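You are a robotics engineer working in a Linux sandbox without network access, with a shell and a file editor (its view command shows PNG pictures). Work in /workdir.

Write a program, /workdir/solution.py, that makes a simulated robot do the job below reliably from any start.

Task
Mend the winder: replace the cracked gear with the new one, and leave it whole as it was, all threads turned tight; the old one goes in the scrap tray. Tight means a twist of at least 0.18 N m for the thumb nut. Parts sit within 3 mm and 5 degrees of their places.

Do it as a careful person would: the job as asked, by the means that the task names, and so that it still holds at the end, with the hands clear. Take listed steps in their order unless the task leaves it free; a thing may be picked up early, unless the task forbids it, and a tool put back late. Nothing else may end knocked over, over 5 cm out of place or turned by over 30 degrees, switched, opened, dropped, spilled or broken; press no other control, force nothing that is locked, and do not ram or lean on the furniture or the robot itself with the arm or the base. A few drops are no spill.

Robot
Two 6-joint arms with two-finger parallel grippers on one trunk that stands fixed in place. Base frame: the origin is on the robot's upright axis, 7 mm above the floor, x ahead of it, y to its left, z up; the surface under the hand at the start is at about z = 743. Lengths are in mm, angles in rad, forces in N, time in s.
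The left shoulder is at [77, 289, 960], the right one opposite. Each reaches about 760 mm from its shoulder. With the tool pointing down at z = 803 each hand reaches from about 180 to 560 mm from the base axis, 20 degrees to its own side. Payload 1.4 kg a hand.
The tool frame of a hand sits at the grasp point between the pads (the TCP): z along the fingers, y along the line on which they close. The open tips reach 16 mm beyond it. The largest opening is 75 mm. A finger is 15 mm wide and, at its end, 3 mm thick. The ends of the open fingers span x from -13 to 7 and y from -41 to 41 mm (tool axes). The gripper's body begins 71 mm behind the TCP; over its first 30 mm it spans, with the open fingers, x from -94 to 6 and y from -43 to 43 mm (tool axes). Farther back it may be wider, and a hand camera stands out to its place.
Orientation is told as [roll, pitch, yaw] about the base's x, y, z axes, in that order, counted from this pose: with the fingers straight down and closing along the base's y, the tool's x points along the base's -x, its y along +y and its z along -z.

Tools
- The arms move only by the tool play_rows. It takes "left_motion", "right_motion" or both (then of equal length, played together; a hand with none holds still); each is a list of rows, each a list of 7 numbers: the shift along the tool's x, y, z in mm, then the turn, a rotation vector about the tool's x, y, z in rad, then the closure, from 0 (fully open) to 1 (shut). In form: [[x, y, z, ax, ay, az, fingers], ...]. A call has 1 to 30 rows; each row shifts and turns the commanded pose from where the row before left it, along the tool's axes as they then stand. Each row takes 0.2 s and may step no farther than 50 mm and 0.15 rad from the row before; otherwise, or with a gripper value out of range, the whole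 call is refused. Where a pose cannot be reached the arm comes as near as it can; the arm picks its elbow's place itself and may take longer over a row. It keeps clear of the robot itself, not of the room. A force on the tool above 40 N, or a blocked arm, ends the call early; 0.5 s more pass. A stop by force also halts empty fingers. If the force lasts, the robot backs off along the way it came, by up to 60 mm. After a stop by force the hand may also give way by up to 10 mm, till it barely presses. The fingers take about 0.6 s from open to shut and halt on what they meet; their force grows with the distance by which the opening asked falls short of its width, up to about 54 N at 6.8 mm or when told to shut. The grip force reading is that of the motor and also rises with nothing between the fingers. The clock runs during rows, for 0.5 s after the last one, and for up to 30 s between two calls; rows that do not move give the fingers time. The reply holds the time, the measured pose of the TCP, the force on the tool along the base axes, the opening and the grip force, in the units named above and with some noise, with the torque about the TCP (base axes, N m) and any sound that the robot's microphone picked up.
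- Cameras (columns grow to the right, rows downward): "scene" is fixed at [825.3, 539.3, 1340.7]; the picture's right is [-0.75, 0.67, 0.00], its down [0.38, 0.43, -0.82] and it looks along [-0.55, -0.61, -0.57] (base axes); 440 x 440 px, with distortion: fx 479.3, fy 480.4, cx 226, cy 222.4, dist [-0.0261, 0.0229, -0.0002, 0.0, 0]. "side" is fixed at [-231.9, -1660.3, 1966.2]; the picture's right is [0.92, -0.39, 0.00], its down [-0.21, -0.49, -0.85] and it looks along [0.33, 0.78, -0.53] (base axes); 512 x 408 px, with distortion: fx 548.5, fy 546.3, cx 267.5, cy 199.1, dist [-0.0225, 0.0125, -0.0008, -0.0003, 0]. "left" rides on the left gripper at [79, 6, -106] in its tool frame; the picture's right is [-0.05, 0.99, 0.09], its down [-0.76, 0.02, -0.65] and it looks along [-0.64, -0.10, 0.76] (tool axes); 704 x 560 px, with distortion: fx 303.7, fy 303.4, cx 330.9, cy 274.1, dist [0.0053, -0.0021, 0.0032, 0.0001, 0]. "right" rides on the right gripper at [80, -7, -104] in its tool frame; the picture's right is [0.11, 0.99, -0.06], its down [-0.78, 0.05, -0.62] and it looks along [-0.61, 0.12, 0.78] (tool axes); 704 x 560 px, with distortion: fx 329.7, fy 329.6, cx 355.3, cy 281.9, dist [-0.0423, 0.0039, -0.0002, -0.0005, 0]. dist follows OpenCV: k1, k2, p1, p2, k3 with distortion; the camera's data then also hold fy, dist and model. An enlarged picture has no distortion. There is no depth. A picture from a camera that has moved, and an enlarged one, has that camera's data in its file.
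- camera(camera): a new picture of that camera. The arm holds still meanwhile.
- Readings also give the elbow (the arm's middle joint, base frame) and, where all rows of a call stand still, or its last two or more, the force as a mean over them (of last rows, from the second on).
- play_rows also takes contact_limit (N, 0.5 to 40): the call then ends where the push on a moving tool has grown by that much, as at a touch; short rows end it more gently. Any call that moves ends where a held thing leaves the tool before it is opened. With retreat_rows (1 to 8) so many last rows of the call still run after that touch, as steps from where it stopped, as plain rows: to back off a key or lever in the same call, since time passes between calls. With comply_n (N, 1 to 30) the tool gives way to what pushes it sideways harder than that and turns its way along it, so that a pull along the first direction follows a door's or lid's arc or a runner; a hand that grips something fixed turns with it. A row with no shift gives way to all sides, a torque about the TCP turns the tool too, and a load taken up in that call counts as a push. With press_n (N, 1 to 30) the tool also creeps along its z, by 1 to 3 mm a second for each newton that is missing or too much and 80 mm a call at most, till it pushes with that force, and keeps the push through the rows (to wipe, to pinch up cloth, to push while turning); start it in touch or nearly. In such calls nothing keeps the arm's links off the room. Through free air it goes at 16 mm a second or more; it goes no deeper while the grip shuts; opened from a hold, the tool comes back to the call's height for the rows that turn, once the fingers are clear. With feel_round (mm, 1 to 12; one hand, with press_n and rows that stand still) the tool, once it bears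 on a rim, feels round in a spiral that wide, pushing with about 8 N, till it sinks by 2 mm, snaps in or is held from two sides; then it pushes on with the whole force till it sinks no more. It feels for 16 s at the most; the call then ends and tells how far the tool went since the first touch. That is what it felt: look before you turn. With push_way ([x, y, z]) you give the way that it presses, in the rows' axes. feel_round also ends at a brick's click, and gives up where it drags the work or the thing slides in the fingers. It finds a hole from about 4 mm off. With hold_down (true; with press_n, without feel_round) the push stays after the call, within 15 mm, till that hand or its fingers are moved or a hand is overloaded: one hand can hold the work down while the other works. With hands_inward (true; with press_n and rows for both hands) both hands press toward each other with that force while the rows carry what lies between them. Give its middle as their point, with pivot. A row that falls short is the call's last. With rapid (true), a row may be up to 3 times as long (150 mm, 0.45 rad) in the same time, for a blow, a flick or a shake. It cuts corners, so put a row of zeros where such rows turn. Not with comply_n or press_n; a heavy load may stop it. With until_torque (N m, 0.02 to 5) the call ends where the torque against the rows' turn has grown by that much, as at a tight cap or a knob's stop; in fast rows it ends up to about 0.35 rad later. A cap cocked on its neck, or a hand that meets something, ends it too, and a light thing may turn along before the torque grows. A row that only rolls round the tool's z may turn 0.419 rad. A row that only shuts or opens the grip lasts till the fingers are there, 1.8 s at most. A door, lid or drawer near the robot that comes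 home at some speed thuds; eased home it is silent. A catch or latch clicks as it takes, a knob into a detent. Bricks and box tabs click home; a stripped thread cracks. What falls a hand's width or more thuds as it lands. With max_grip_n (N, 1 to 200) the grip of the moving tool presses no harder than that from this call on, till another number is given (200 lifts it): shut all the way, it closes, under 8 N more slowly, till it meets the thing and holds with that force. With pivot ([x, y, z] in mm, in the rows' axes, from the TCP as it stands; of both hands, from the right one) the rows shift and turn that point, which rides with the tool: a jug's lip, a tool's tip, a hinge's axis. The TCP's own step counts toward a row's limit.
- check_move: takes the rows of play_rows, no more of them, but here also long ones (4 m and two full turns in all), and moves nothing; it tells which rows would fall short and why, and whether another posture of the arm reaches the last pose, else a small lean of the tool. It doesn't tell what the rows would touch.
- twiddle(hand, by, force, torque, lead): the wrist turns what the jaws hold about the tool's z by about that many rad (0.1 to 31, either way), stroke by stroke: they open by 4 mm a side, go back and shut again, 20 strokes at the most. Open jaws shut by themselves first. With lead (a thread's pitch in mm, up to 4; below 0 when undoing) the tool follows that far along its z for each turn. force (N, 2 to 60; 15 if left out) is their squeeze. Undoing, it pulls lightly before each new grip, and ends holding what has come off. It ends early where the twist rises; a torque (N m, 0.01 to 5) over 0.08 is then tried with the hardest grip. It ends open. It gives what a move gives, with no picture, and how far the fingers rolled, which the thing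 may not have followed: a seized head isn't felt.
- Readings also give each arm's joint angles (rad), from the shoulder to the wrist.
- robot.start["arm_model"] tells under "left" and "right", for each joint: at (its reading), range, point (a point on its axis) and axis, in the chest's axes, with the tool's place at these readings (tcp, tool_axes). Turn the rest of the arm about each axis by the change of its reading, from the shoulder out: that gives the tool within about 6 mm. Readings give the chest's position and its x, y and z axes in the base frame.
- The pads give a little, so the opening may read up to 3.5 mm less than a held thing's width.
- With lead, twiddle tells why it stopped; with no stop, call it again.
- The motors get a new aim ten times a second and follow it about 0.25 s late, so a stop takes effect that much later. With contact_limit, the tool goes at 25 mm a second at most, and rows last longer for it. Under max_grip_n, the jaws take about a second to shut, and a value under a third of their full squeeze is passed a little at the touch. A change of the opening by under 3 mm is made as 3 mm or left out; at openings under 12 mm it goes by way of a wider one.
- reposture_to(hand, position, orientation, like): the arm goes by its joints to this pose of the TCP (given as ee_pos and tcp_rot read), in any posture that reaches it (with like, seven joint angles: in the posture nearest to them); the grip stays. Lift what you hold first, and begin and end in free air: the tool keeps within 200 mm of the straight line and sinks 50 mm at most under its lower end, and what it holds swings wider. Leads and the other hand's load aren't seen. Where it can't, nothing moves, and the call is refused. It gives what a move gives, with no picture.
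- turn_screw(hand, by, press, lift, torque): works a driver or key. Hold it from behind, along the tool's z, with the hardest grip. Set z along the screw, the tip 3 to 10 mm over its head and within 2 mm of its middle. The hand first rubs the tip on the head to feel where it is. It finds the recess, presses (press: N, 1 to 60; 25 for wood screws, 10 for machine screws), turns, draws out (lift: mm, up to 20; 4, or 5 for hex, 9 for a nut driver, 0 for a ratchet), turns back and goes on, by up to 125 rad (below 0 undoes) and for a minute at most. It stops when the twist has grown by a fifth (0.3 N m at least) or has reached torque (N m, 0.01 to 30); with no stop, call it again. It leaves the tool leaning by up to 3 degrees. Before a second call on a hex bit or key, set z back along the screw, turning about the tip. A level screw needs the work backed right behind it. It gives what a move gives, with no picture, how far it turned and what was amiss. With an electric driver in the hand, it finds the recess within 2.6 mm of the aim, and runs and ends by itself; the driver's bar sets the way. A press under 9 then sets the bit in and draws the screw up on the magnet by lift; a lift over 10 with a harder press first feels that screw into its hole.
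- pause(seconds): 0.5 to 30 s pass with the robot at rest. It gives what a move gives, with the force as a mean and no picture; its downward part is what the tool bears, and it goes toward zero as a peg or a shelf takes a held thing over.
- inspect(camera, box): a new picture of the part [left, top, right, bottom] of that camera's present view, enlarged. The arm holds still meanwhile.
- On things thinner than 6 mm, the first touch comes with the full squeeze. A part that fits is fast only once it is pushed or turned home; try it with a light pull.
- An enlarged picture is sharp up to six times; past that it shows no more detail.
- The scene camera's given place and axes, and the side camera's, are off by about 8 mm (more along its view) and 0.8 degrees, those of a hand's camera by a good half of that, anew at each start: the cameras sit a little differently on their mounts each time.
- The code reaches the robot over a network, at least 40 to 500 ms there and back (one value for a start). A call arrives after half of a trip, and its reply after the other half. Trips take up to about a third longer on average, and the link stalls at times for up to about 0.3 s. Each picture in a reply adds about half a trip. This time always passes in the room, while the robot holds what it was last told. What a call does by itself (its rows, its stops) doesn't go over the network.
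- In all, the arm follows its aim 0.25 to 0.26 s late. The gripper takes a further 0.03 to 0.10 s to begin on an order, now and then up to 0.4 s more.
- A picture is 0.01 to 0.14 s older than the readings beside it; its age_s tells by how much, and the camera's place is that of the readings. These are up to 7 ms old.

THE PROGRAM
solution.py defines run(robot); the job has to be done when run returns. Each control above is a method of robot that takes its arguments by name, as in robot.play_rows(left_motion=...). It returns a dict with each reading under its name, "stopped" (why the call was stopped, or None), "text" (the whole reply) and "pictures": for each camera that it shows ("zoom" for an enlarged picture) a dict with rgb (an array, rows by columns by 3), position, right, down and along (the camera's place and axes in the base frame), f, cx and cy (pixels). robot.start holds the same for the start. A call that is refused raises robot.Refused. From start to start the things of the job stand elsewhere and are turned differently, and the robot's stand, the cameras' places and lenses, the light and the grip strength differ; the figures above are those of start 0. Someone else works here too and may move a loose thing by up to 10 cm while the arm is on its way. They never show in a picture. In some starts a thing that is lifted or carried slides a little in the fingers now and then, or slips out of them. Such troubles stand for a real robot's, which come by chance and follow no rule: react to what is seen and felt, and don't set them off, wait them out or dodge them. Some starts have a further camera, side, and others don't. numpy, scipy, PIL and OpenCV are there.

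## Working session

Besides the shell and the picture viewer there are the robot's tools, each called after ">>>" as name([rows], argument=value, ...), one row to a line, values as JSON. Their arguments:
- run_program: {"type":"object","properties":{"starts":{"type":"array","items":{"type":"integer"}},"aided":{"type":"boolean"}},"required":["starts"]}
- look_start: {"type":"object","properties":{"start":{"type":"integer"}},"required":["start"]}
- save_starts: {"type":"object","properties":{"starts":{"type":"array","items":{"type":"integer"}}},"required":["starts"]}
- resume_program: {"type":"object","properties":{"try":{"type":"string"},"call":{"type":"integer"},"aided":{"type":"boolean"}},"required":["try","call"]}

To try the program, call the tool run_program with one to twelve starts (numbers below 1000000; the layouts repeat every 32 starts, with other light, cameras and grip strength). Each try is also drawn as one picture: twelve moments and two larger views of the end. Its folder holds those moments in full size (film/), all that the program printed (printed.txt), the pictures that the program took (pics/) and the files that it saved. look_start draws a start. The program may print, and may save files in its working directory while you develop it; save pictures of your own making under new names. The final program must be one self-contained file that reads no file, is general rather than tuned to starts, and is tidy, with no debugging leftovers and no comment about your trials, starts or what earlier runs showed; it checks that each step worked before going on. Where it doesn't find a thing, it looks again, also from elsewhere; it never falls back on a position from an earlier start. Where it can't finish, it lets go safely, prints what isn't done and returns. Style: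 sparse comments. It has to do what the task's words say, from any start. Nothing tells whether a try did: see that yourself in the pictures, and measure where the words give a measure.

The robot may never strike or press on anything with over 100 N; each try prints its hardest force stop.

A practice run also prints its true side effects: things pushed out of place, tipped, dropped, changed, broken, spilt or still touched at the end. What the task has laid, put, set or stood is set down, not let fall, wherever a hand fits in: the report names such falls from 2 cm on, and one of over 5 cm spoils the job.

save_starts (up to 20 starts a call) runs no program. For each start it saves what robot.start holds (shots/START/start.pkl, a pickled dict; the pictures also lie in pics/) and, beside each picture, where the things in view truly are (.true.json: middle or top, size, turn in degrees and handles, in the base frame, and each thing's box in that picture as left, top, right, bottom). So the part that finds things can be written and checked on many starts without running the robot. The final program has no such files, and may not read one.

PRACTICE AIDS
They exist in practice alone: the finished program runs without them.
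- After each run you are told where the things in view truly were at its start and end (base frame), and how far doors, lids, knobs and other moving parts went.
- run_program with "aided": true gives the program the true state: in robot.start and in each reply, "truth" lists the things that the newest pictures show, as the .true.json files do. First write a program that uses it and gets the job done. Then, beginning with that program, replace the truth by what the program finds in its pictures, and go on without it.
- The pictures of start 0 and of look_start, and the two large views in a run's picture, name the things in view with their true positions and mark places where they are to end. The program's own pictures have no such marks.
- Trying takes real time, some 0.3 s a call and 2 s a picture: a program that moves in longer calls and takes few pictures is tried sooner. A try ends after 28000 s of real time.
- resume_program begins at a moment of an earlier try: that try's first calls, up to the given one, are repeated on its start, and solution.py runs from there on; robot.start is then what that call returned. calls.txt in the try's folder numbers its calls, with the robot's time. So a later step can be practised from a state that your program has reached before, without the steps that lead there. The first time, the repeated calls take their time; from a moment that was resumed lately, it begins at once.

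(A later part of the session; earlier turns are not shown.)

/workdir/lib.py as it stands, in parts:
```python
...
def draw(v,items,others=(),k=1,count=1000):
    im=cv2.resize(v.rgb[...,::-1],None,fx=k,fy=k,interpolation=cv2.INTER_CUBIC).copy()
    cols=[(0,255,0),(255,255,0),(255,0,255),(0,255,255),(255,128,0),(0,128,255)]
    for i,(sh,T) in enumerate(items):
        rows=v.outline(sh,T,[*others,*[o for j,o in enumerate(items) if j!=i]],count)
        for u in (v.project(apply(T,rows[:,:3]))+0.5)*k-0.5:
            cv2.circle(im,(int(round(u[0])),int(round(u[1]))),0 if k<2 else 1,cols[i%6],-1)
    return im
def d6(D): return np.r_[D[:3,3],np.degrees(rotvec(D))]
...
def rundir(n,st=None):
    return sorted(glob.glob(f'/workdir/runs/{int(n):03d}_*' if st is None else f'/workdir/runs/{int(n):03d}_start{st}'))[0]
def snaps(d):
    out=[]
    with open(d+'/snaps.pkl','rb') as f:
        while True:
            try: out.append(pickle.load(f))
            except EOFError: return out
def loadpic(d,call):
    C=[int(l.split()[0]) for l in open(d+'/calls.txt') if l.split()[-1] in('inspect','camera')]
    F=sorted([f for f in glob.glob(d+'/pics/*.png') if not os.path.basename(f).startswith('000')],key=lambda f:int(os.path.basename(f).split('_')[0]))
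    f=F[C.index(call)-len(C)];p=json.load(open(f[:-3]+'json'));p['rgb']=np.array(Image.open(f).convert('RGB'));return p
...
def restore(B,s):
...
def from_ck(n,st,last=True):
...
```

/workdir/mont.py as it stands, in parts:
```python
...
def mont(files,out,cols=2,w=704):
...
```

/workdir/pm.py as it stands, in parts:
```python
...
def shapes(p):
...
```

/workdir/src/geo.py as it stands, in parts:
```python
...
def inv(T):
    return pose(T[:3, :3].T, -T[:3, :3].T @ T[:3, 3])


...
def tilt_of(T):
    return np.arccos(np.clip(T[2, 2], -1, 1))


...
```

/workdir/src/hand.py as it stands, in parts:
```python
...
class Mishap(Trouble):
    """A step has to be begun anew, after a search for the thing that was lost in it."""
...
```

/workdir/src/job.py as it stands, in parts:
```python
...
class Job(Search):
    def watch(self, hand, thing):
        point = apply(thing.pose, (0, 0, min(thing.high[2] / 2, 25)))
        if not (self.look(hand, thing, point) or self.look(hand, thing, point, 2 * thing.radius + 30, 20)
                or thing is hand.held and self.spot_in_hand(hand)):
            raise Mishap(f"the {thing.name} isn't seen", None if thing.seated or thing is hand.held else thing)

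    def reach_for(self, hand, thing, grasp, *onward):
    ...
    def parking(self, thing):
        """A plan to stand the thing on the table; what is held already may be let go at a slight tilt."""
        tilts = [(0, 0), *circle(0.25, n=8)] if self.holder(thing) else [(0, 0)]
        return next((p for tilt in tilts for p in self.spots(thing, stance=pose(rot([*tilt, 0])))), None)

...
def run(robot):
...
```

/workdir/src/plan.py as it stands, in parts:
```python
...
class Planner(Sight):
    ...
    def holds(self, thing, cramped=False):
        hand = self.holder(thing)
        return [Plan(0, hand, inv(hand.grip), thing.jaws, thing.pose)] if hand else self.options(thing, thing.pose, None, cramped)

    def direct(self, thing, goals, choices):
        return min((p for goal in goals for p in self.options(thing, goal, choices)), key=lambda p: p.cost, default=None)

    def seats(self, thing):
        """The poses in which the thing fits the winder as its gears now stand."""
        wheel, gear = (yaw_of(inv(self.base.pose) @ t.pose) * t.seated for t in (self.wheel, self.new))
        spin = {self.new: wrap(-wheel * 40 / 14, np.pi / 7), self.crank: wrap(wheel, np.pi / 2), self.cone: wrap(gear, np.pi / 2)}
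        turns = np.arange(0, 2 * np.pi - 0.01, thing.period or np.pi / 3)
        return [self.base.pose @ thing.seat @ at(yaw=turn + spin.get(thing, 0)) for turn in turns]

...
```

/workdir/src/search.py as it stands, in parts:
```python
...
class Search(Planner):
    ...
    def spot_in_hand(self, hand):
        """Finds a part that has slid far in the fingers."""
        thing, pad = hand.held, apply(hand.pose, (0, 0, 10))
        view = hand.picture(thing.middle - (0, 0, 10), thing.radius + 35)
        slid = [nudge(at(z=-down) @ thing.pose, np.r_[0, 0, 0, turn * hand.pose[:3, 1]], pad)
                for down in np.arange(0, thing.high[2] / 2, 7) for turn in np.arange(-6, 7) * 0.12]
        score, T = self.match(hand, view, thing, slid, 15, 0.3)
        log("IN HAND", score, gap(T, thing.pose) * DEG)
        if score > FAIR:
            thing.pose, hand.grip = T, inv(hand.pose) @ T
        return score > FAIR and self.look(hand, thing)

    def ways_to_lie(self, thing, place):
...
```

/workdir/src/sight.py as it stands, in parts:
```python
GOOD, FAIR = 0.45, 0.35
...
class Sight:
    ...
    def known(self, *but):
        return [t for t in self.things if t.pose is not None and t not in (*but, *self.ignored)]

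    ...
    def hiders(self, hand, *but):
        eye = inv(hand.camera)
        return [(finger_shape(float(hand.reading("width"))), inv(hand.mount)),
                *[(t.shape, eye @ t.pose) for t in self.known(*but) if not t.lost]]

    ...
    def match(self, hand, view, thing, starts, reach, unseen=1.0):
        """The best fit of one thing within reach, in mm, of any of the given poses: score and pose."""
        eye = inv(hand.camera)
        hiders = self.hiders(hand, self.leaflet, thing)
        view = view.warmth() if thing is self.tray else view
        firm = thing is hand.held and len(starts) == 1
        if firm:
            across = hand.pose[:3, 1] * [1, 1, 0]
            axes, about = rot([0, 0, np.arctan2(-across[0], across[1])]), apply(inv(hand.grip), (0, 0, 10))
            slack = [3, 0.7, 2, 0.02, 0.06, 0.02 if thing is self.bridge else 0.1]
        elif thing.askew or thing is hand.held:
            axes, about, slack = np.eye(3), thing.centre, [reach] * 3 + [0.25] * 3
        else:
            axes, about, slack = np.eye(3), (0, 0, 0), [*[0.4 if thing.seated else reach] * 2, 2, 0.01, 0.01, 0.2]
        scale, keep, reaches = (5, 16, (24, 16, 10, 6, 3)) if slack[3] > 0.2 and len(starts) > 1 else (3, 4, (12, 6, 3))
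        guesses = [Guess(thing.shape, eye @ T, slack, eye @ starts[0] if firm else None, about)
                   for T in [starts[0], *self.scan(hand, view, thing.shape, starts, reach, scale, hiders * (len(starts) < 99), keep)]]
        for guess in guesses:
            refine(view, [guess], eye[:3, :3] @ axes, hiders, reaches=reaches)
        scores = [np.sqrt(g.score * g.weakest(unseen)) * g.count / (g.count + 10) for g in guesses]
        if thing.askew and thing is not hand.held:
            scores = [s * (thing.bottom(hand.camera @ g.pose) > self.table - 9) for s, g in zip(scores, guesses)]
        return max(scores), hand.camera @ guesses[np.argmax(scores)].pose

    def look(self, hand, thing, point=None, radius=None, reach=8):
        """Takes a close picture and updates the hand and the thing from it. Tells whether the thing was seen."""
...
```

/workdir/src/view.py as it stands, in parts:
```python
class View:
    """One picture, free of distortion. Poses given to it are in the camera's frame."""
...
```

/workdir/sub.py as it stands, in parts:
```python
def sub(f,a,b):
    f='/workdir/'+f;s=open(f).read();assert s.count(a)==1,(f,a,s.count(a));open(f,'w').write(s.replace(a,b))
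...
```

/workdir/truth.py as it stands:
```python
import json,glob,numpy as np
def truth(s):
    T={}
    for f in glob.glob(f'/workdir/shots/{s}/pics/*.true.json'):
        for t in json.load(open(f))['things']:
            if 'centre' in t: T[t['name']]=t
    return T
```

```bash
cd /workdir && cat > /tmp/t1.py <<'E'
from lib import *
ims=[]
for st,calls in ((71,(532,533,536)),(65,(270,271,275,278))):
    d=rundir(24,st);S={s['call']:s for s in snaps(d)}
    B=from_ck(24,st,calls[0])
    for c in calls:
        s=S[c];h=restore(B,s);v=View(loadpic(d,c))
        h.picture=lambda *a,**k:v
        B.look=lambda *a,**k:True
        t=h.held;was=t.pose;t0=time.time()
        import lib
        out=[]
        lib.log=lambda *a:out.append(a)
        r=B.spot_in_hand(h)
        P=inv(B.base.pose)@t.pose
        print(st,c,r,round(out[0][1],2),P[:3,3].round(1),round(np.degrees(tilt_of(P)),1),round(time.time()-t0,1), 'firm', round(B.match(h,v,t,[t.pose],8)[0],2))
        ims.append(draw(v,[(t.shape,inv(h.camera)@t.pose)],B.hiders(h,t),count=250))
for i,im in enumerate(ims): cv2.imwrite(f'/tmp/a{i}.png',im)
mont('/tmp/m.png',4,400,[f'/tmp/a{i}.png' for i in range(len(ims))])
E
./py /tmp/t1.py 2>&1 | head -30; cat mont.py | head -20
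```

```text
71 532 True 0.6 [53.8 35.4 46.7] 10.2 0.9 firm 0.61
71 533 True 0.69 [54.  35.4 46.5] 10.0 0.9 firm 0.69
71 536 True 0.68 [54.1 35.4 46.6] 10.1 0.9 firm 0.68
65 270 True 0.59 [59.1 16.  48.1] 22.0 0.8 firm 0.6
65 271 True 0.6 [59.2 16.  48.1] 22.1 0.8 firm 0.56
65 275 True 0.61 [ 55.3 -12.9  59.8] 25.0 0.8 firm 0.57
65 278 True 0.59 [51.5 -7.5 55.8] 20.3 0.8 firm 0.6
Traceback (most recent call last):
  File "/tmp/t1.py", line 19, in <module>
    mont('/tmp/m.png',4,400,[f'/tmp/a{i}.png' for i in range(len(ims))])
    ~~~~^^^^^^^^^^^^^^^^^^^^^^^^^^^^^^^^^^^^^^^^^^^^^^^^^^^^^^^^^^^^^^^^
  File "/workdir/mont.py", line 6, in mont
    im=cv2.resize(im,(w,int(im.shape[0]*w/im.shape[1])),interpolation=cv2.INTER_AREA if im.shape[1]>w else cv2.INTER_CUBIC)
                            ^^^^^^^^
AttributeError: 'NoneType' object has no attribute 'shape'
import sys,cv2,numpy as np
def mont(files,out,cols=2,w=704):
    ims=[]
    for f in files:
        im=cv2.imread(f) if isinstance(f,str) else f
        im=cv2.resize(im,(w,int(im.shape[0]*w/im.shape[1])),interpolation=cv2.INTER_AREA if im.shape[1]>w else cv2.INTER_CUBIC)
        if isinstance(f,str): cv2.putText(im,f.split('/')[-1][:-4],(4,14),0,0.5,(0,255,255),1)
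        ims.append(im)
    h=max(i.shape[0] for i in ims)
    rows=(len(ims)+cols-1)//cols
    M=np.zeros((rows*h,cols*w,3),np.uint8)
    for k,i in enumerate(ims): M[k//cols*h:k//cols*h+i.shape[0],k%cols*w:(k%cols+1)*w]=i
    cv2.imwrite(out,M)
if __name__=='__main__':
    mont(sys.argv[4:],sys.argv[1],int(sys.argv[2]),int(sys.argv[3]))
```

```bash
cd /workdir && ./py mont.py /tmp/m.png 4 400 /tmp/a[0-6].png
```

```text
(no output)
```

View /tmp/m.png

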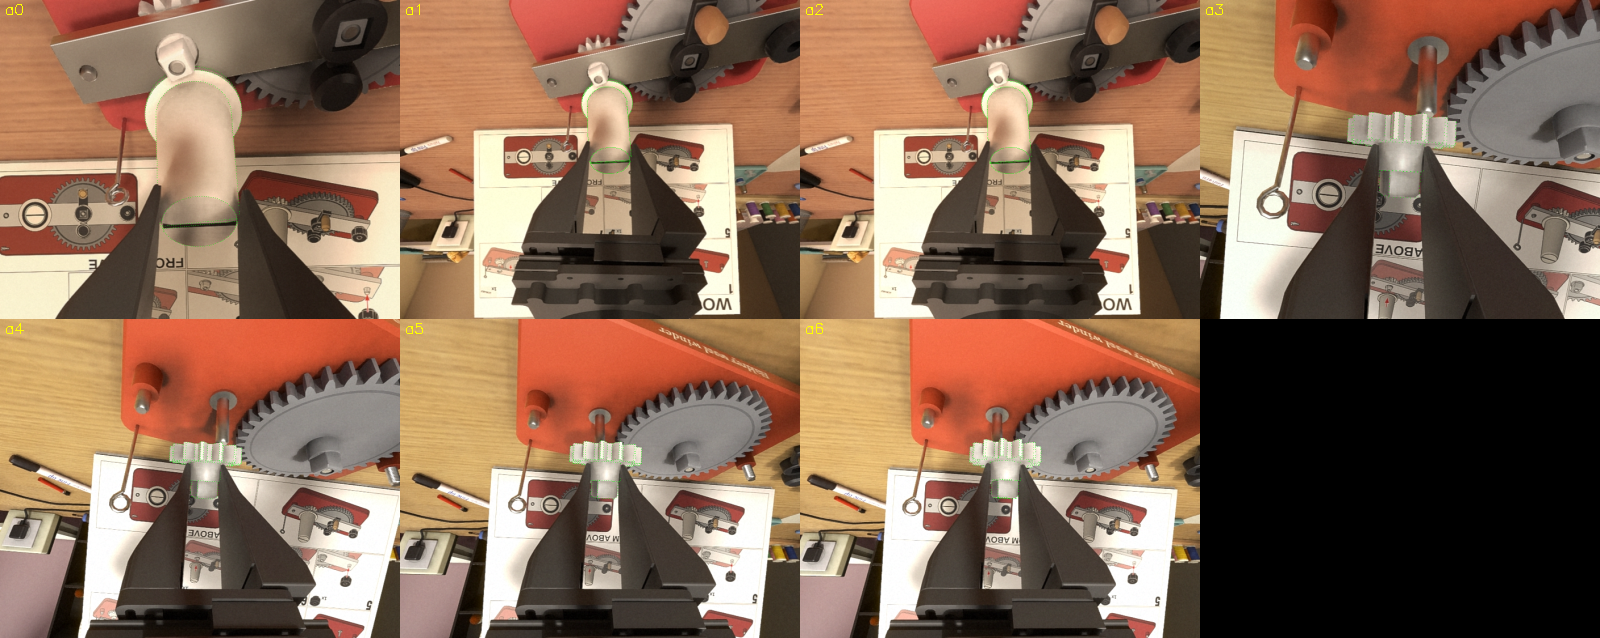

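```bash
cd /workdir && cat > /tmp/e.py <<'E'
from sub import *
sub('src/job.py','''        if not (self.look(hand, thing, point) or self.look(hand, thing, point, 2 * thing.radius + 30, 20)
                or thing is hand.held and self.spot_in_hand(hand)):
            raise Mishap(f"the {thing.name} isn't seen", None if thing.seated or thing is hand.held else thing)
''','''        if self.look(hand, thing, point) or self.look(hand, thing, point, 2 * thing.radius + 30, 20):
            return
        if thing is hand.held:
            self.spot_in_hand(hand)
            raise Mishap(f"the {thing.name} slid in the fingers")
        raise Mishap(f"the {thing.name} isn't seen", None if thing.seated else thing)
''')
sub('src/search.py','''            thing.pose, hand.grip = T, inv(hand.pose) @ T
        return score > FAIR and self.look(hand, thing)
''','''            thing.pose, hand.grip = T, inv(hand.pose) @ T
''')
sub('src/sight.py','''        if firm:
''','''        loose = not firm and (thing.askew or thing is hand.held)
        if firm:
''')
sub('src/sight.py','''        elif thing.askew or thing is hand.held:
''','''        elif loose:
''')
sub('src/sight.py','''if slack[3] > 0.2 and len(starts) > 1''','''if loose and len(starts) > 1''')
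E
./py /tmp/e.py; cat > /tmp/t2.py <<'E'
from lib import *
B=from_ck(24,70)
t0=time.time()
print([(t.name,t.seated,(inv(B.base.pose)@t.pose)[:3,3].round()) for t in B.known()])
p=B.parking(B.bridge)
print(p and (p.cost,p.hand.side,d6(inv(B.base.pose)@p.goal),d6(p.grasp)),time.time()-t0)
if p:
    B.bridge.pose=p.goal;B.bridge.seated=False
    q=B.direct(B.bridge,B.seats(B.bridge),B.holds(B.bridge));print(q and (q.cost,q.hand.side,d6(q.grasp)))
E
./py /tmp/t2.py 2>&1 | head; export OMP_NUM_THREADS=1 OPENBLAS_NUM_THREADS=1; cat exp/mc1.py; (timeout 500 ./py exp/mc.py x 0 25 0 > /tmp/mcA.txt 2>&1 &  timeout 500 ./py exp/mc.py x 25 50 0 > /tmp/mcB.txt 2>&1; wait); cat /tmp/mcA.txt /tmp/mcB.txt | wc -l; grep -h '!!!\|Error' /tmp/mcA.txt /tmp/mcB.txt | cut -c1-300 | head; head -5 /tmp/mcA.txt | cut -c1-250
```

```text
[('winder', True, array([0., 0., 0.])), ('large gear', True, array([-27.,   0.,  20.])), ('cracked gear', True, array([55.,  0., 20.])), ('new gear', False, array([210., -28.,   1.])), ('bridge', True, array([ 0.,  0., 33.])), ('thumb nut', False, array([-275.,  131.,    1.])), ('crank', False, array([ -89., -109.,    1.])), ('cone', False, array([-183.,  -84.,    2.])), ('scrap tray', False, array([-220.,   20.,    1.])), ('leaflet', False, array([ 59., 114.,   0.]))]
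(np.float64(1.8362339469696158), 'left', array([ 104., -112.,    0.,    0.,    0.,   -0.]), array([ -8.27,   0.  ,  17.09,   0.  , 145.62,   0.  ])) 6.3302812576293945
(np.float64(0.25197741663852147), 'left', array([ -7.04,   0.  ,  17.63,   0.  , 154.22,   0.  ]))
import sys;A=sys.argv[1:];sys.argv=sys.argv[:1]
exec(open('/workdir/exp/mc.py').read())
for s in A: simulate(int(s),0.5)
54
0 s1 | cone r26 | crank r17 | stroke r 3.2 | bridg r9 | crack r17 | new g r17 | bridg r9 | thumb r17 | stroke r 3.2 | crank r17 | cone r26 t14
1 s10 | cone l26 | crank r17 | stroke l 3.2 | bridg r9 | crack r17 | new g r17 | bridg r9 | thumb l17 | stroke l 3.2 | crank r17 | cone l26 t17
/workdir/src/plan.py:149: RuntimeWarning: overflow encountered in multiply
  bare, spare = (cv2.distanceTransform(m.astype(np.uint8), cv2.DIST_L2, 3) * 2 for m in (bare, spare))
2 s11 | cone r17 | crank l17 | stroke l 3.2 | bridg r17 | crack l17 | new g r17 | bridg r17 | thumb l17 | stroke l 3.2 | crank l17 | cone r17 t16
```

```bash
cd /workdir && cat > /tmp/e.py <<'E'
from sub import *
sub('src/plan.py','''(cv2.distanceTransform(m.astype(np.uint8), cv2.DIST_L2, 3) * 2 for m in (bare, spare))''','''(2 * cv2.distanceTransform(m.astype(np.uint8), cv2.DIST_L2, 3).clip(0, 500) for m in (bare, spare))''')
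E
./py /tmp/e.py; cat > build.sh <<'E'
#!/bin/bash
# build.sh            -> final program (log lines stripped);  build.sh exp/x.py -> dev build with that run()
cd /workdir/src
cat geo.py kin.py mesh.py view.py shapes.py hand.py things.py sight.py plan.py search.py job.py > ../solution.py
cd ..
if [ -n "$1" ]; then cat src/dev.py "$@" >> solution.py; else sed -i -E '/^ +log\(/d' solution.py; fi
python3 -m py_compile solution.py && wc -l solution.py
E
cp -r src old/src26; ./build.sh exp/full.py
```

```text
1943 solution.py
```

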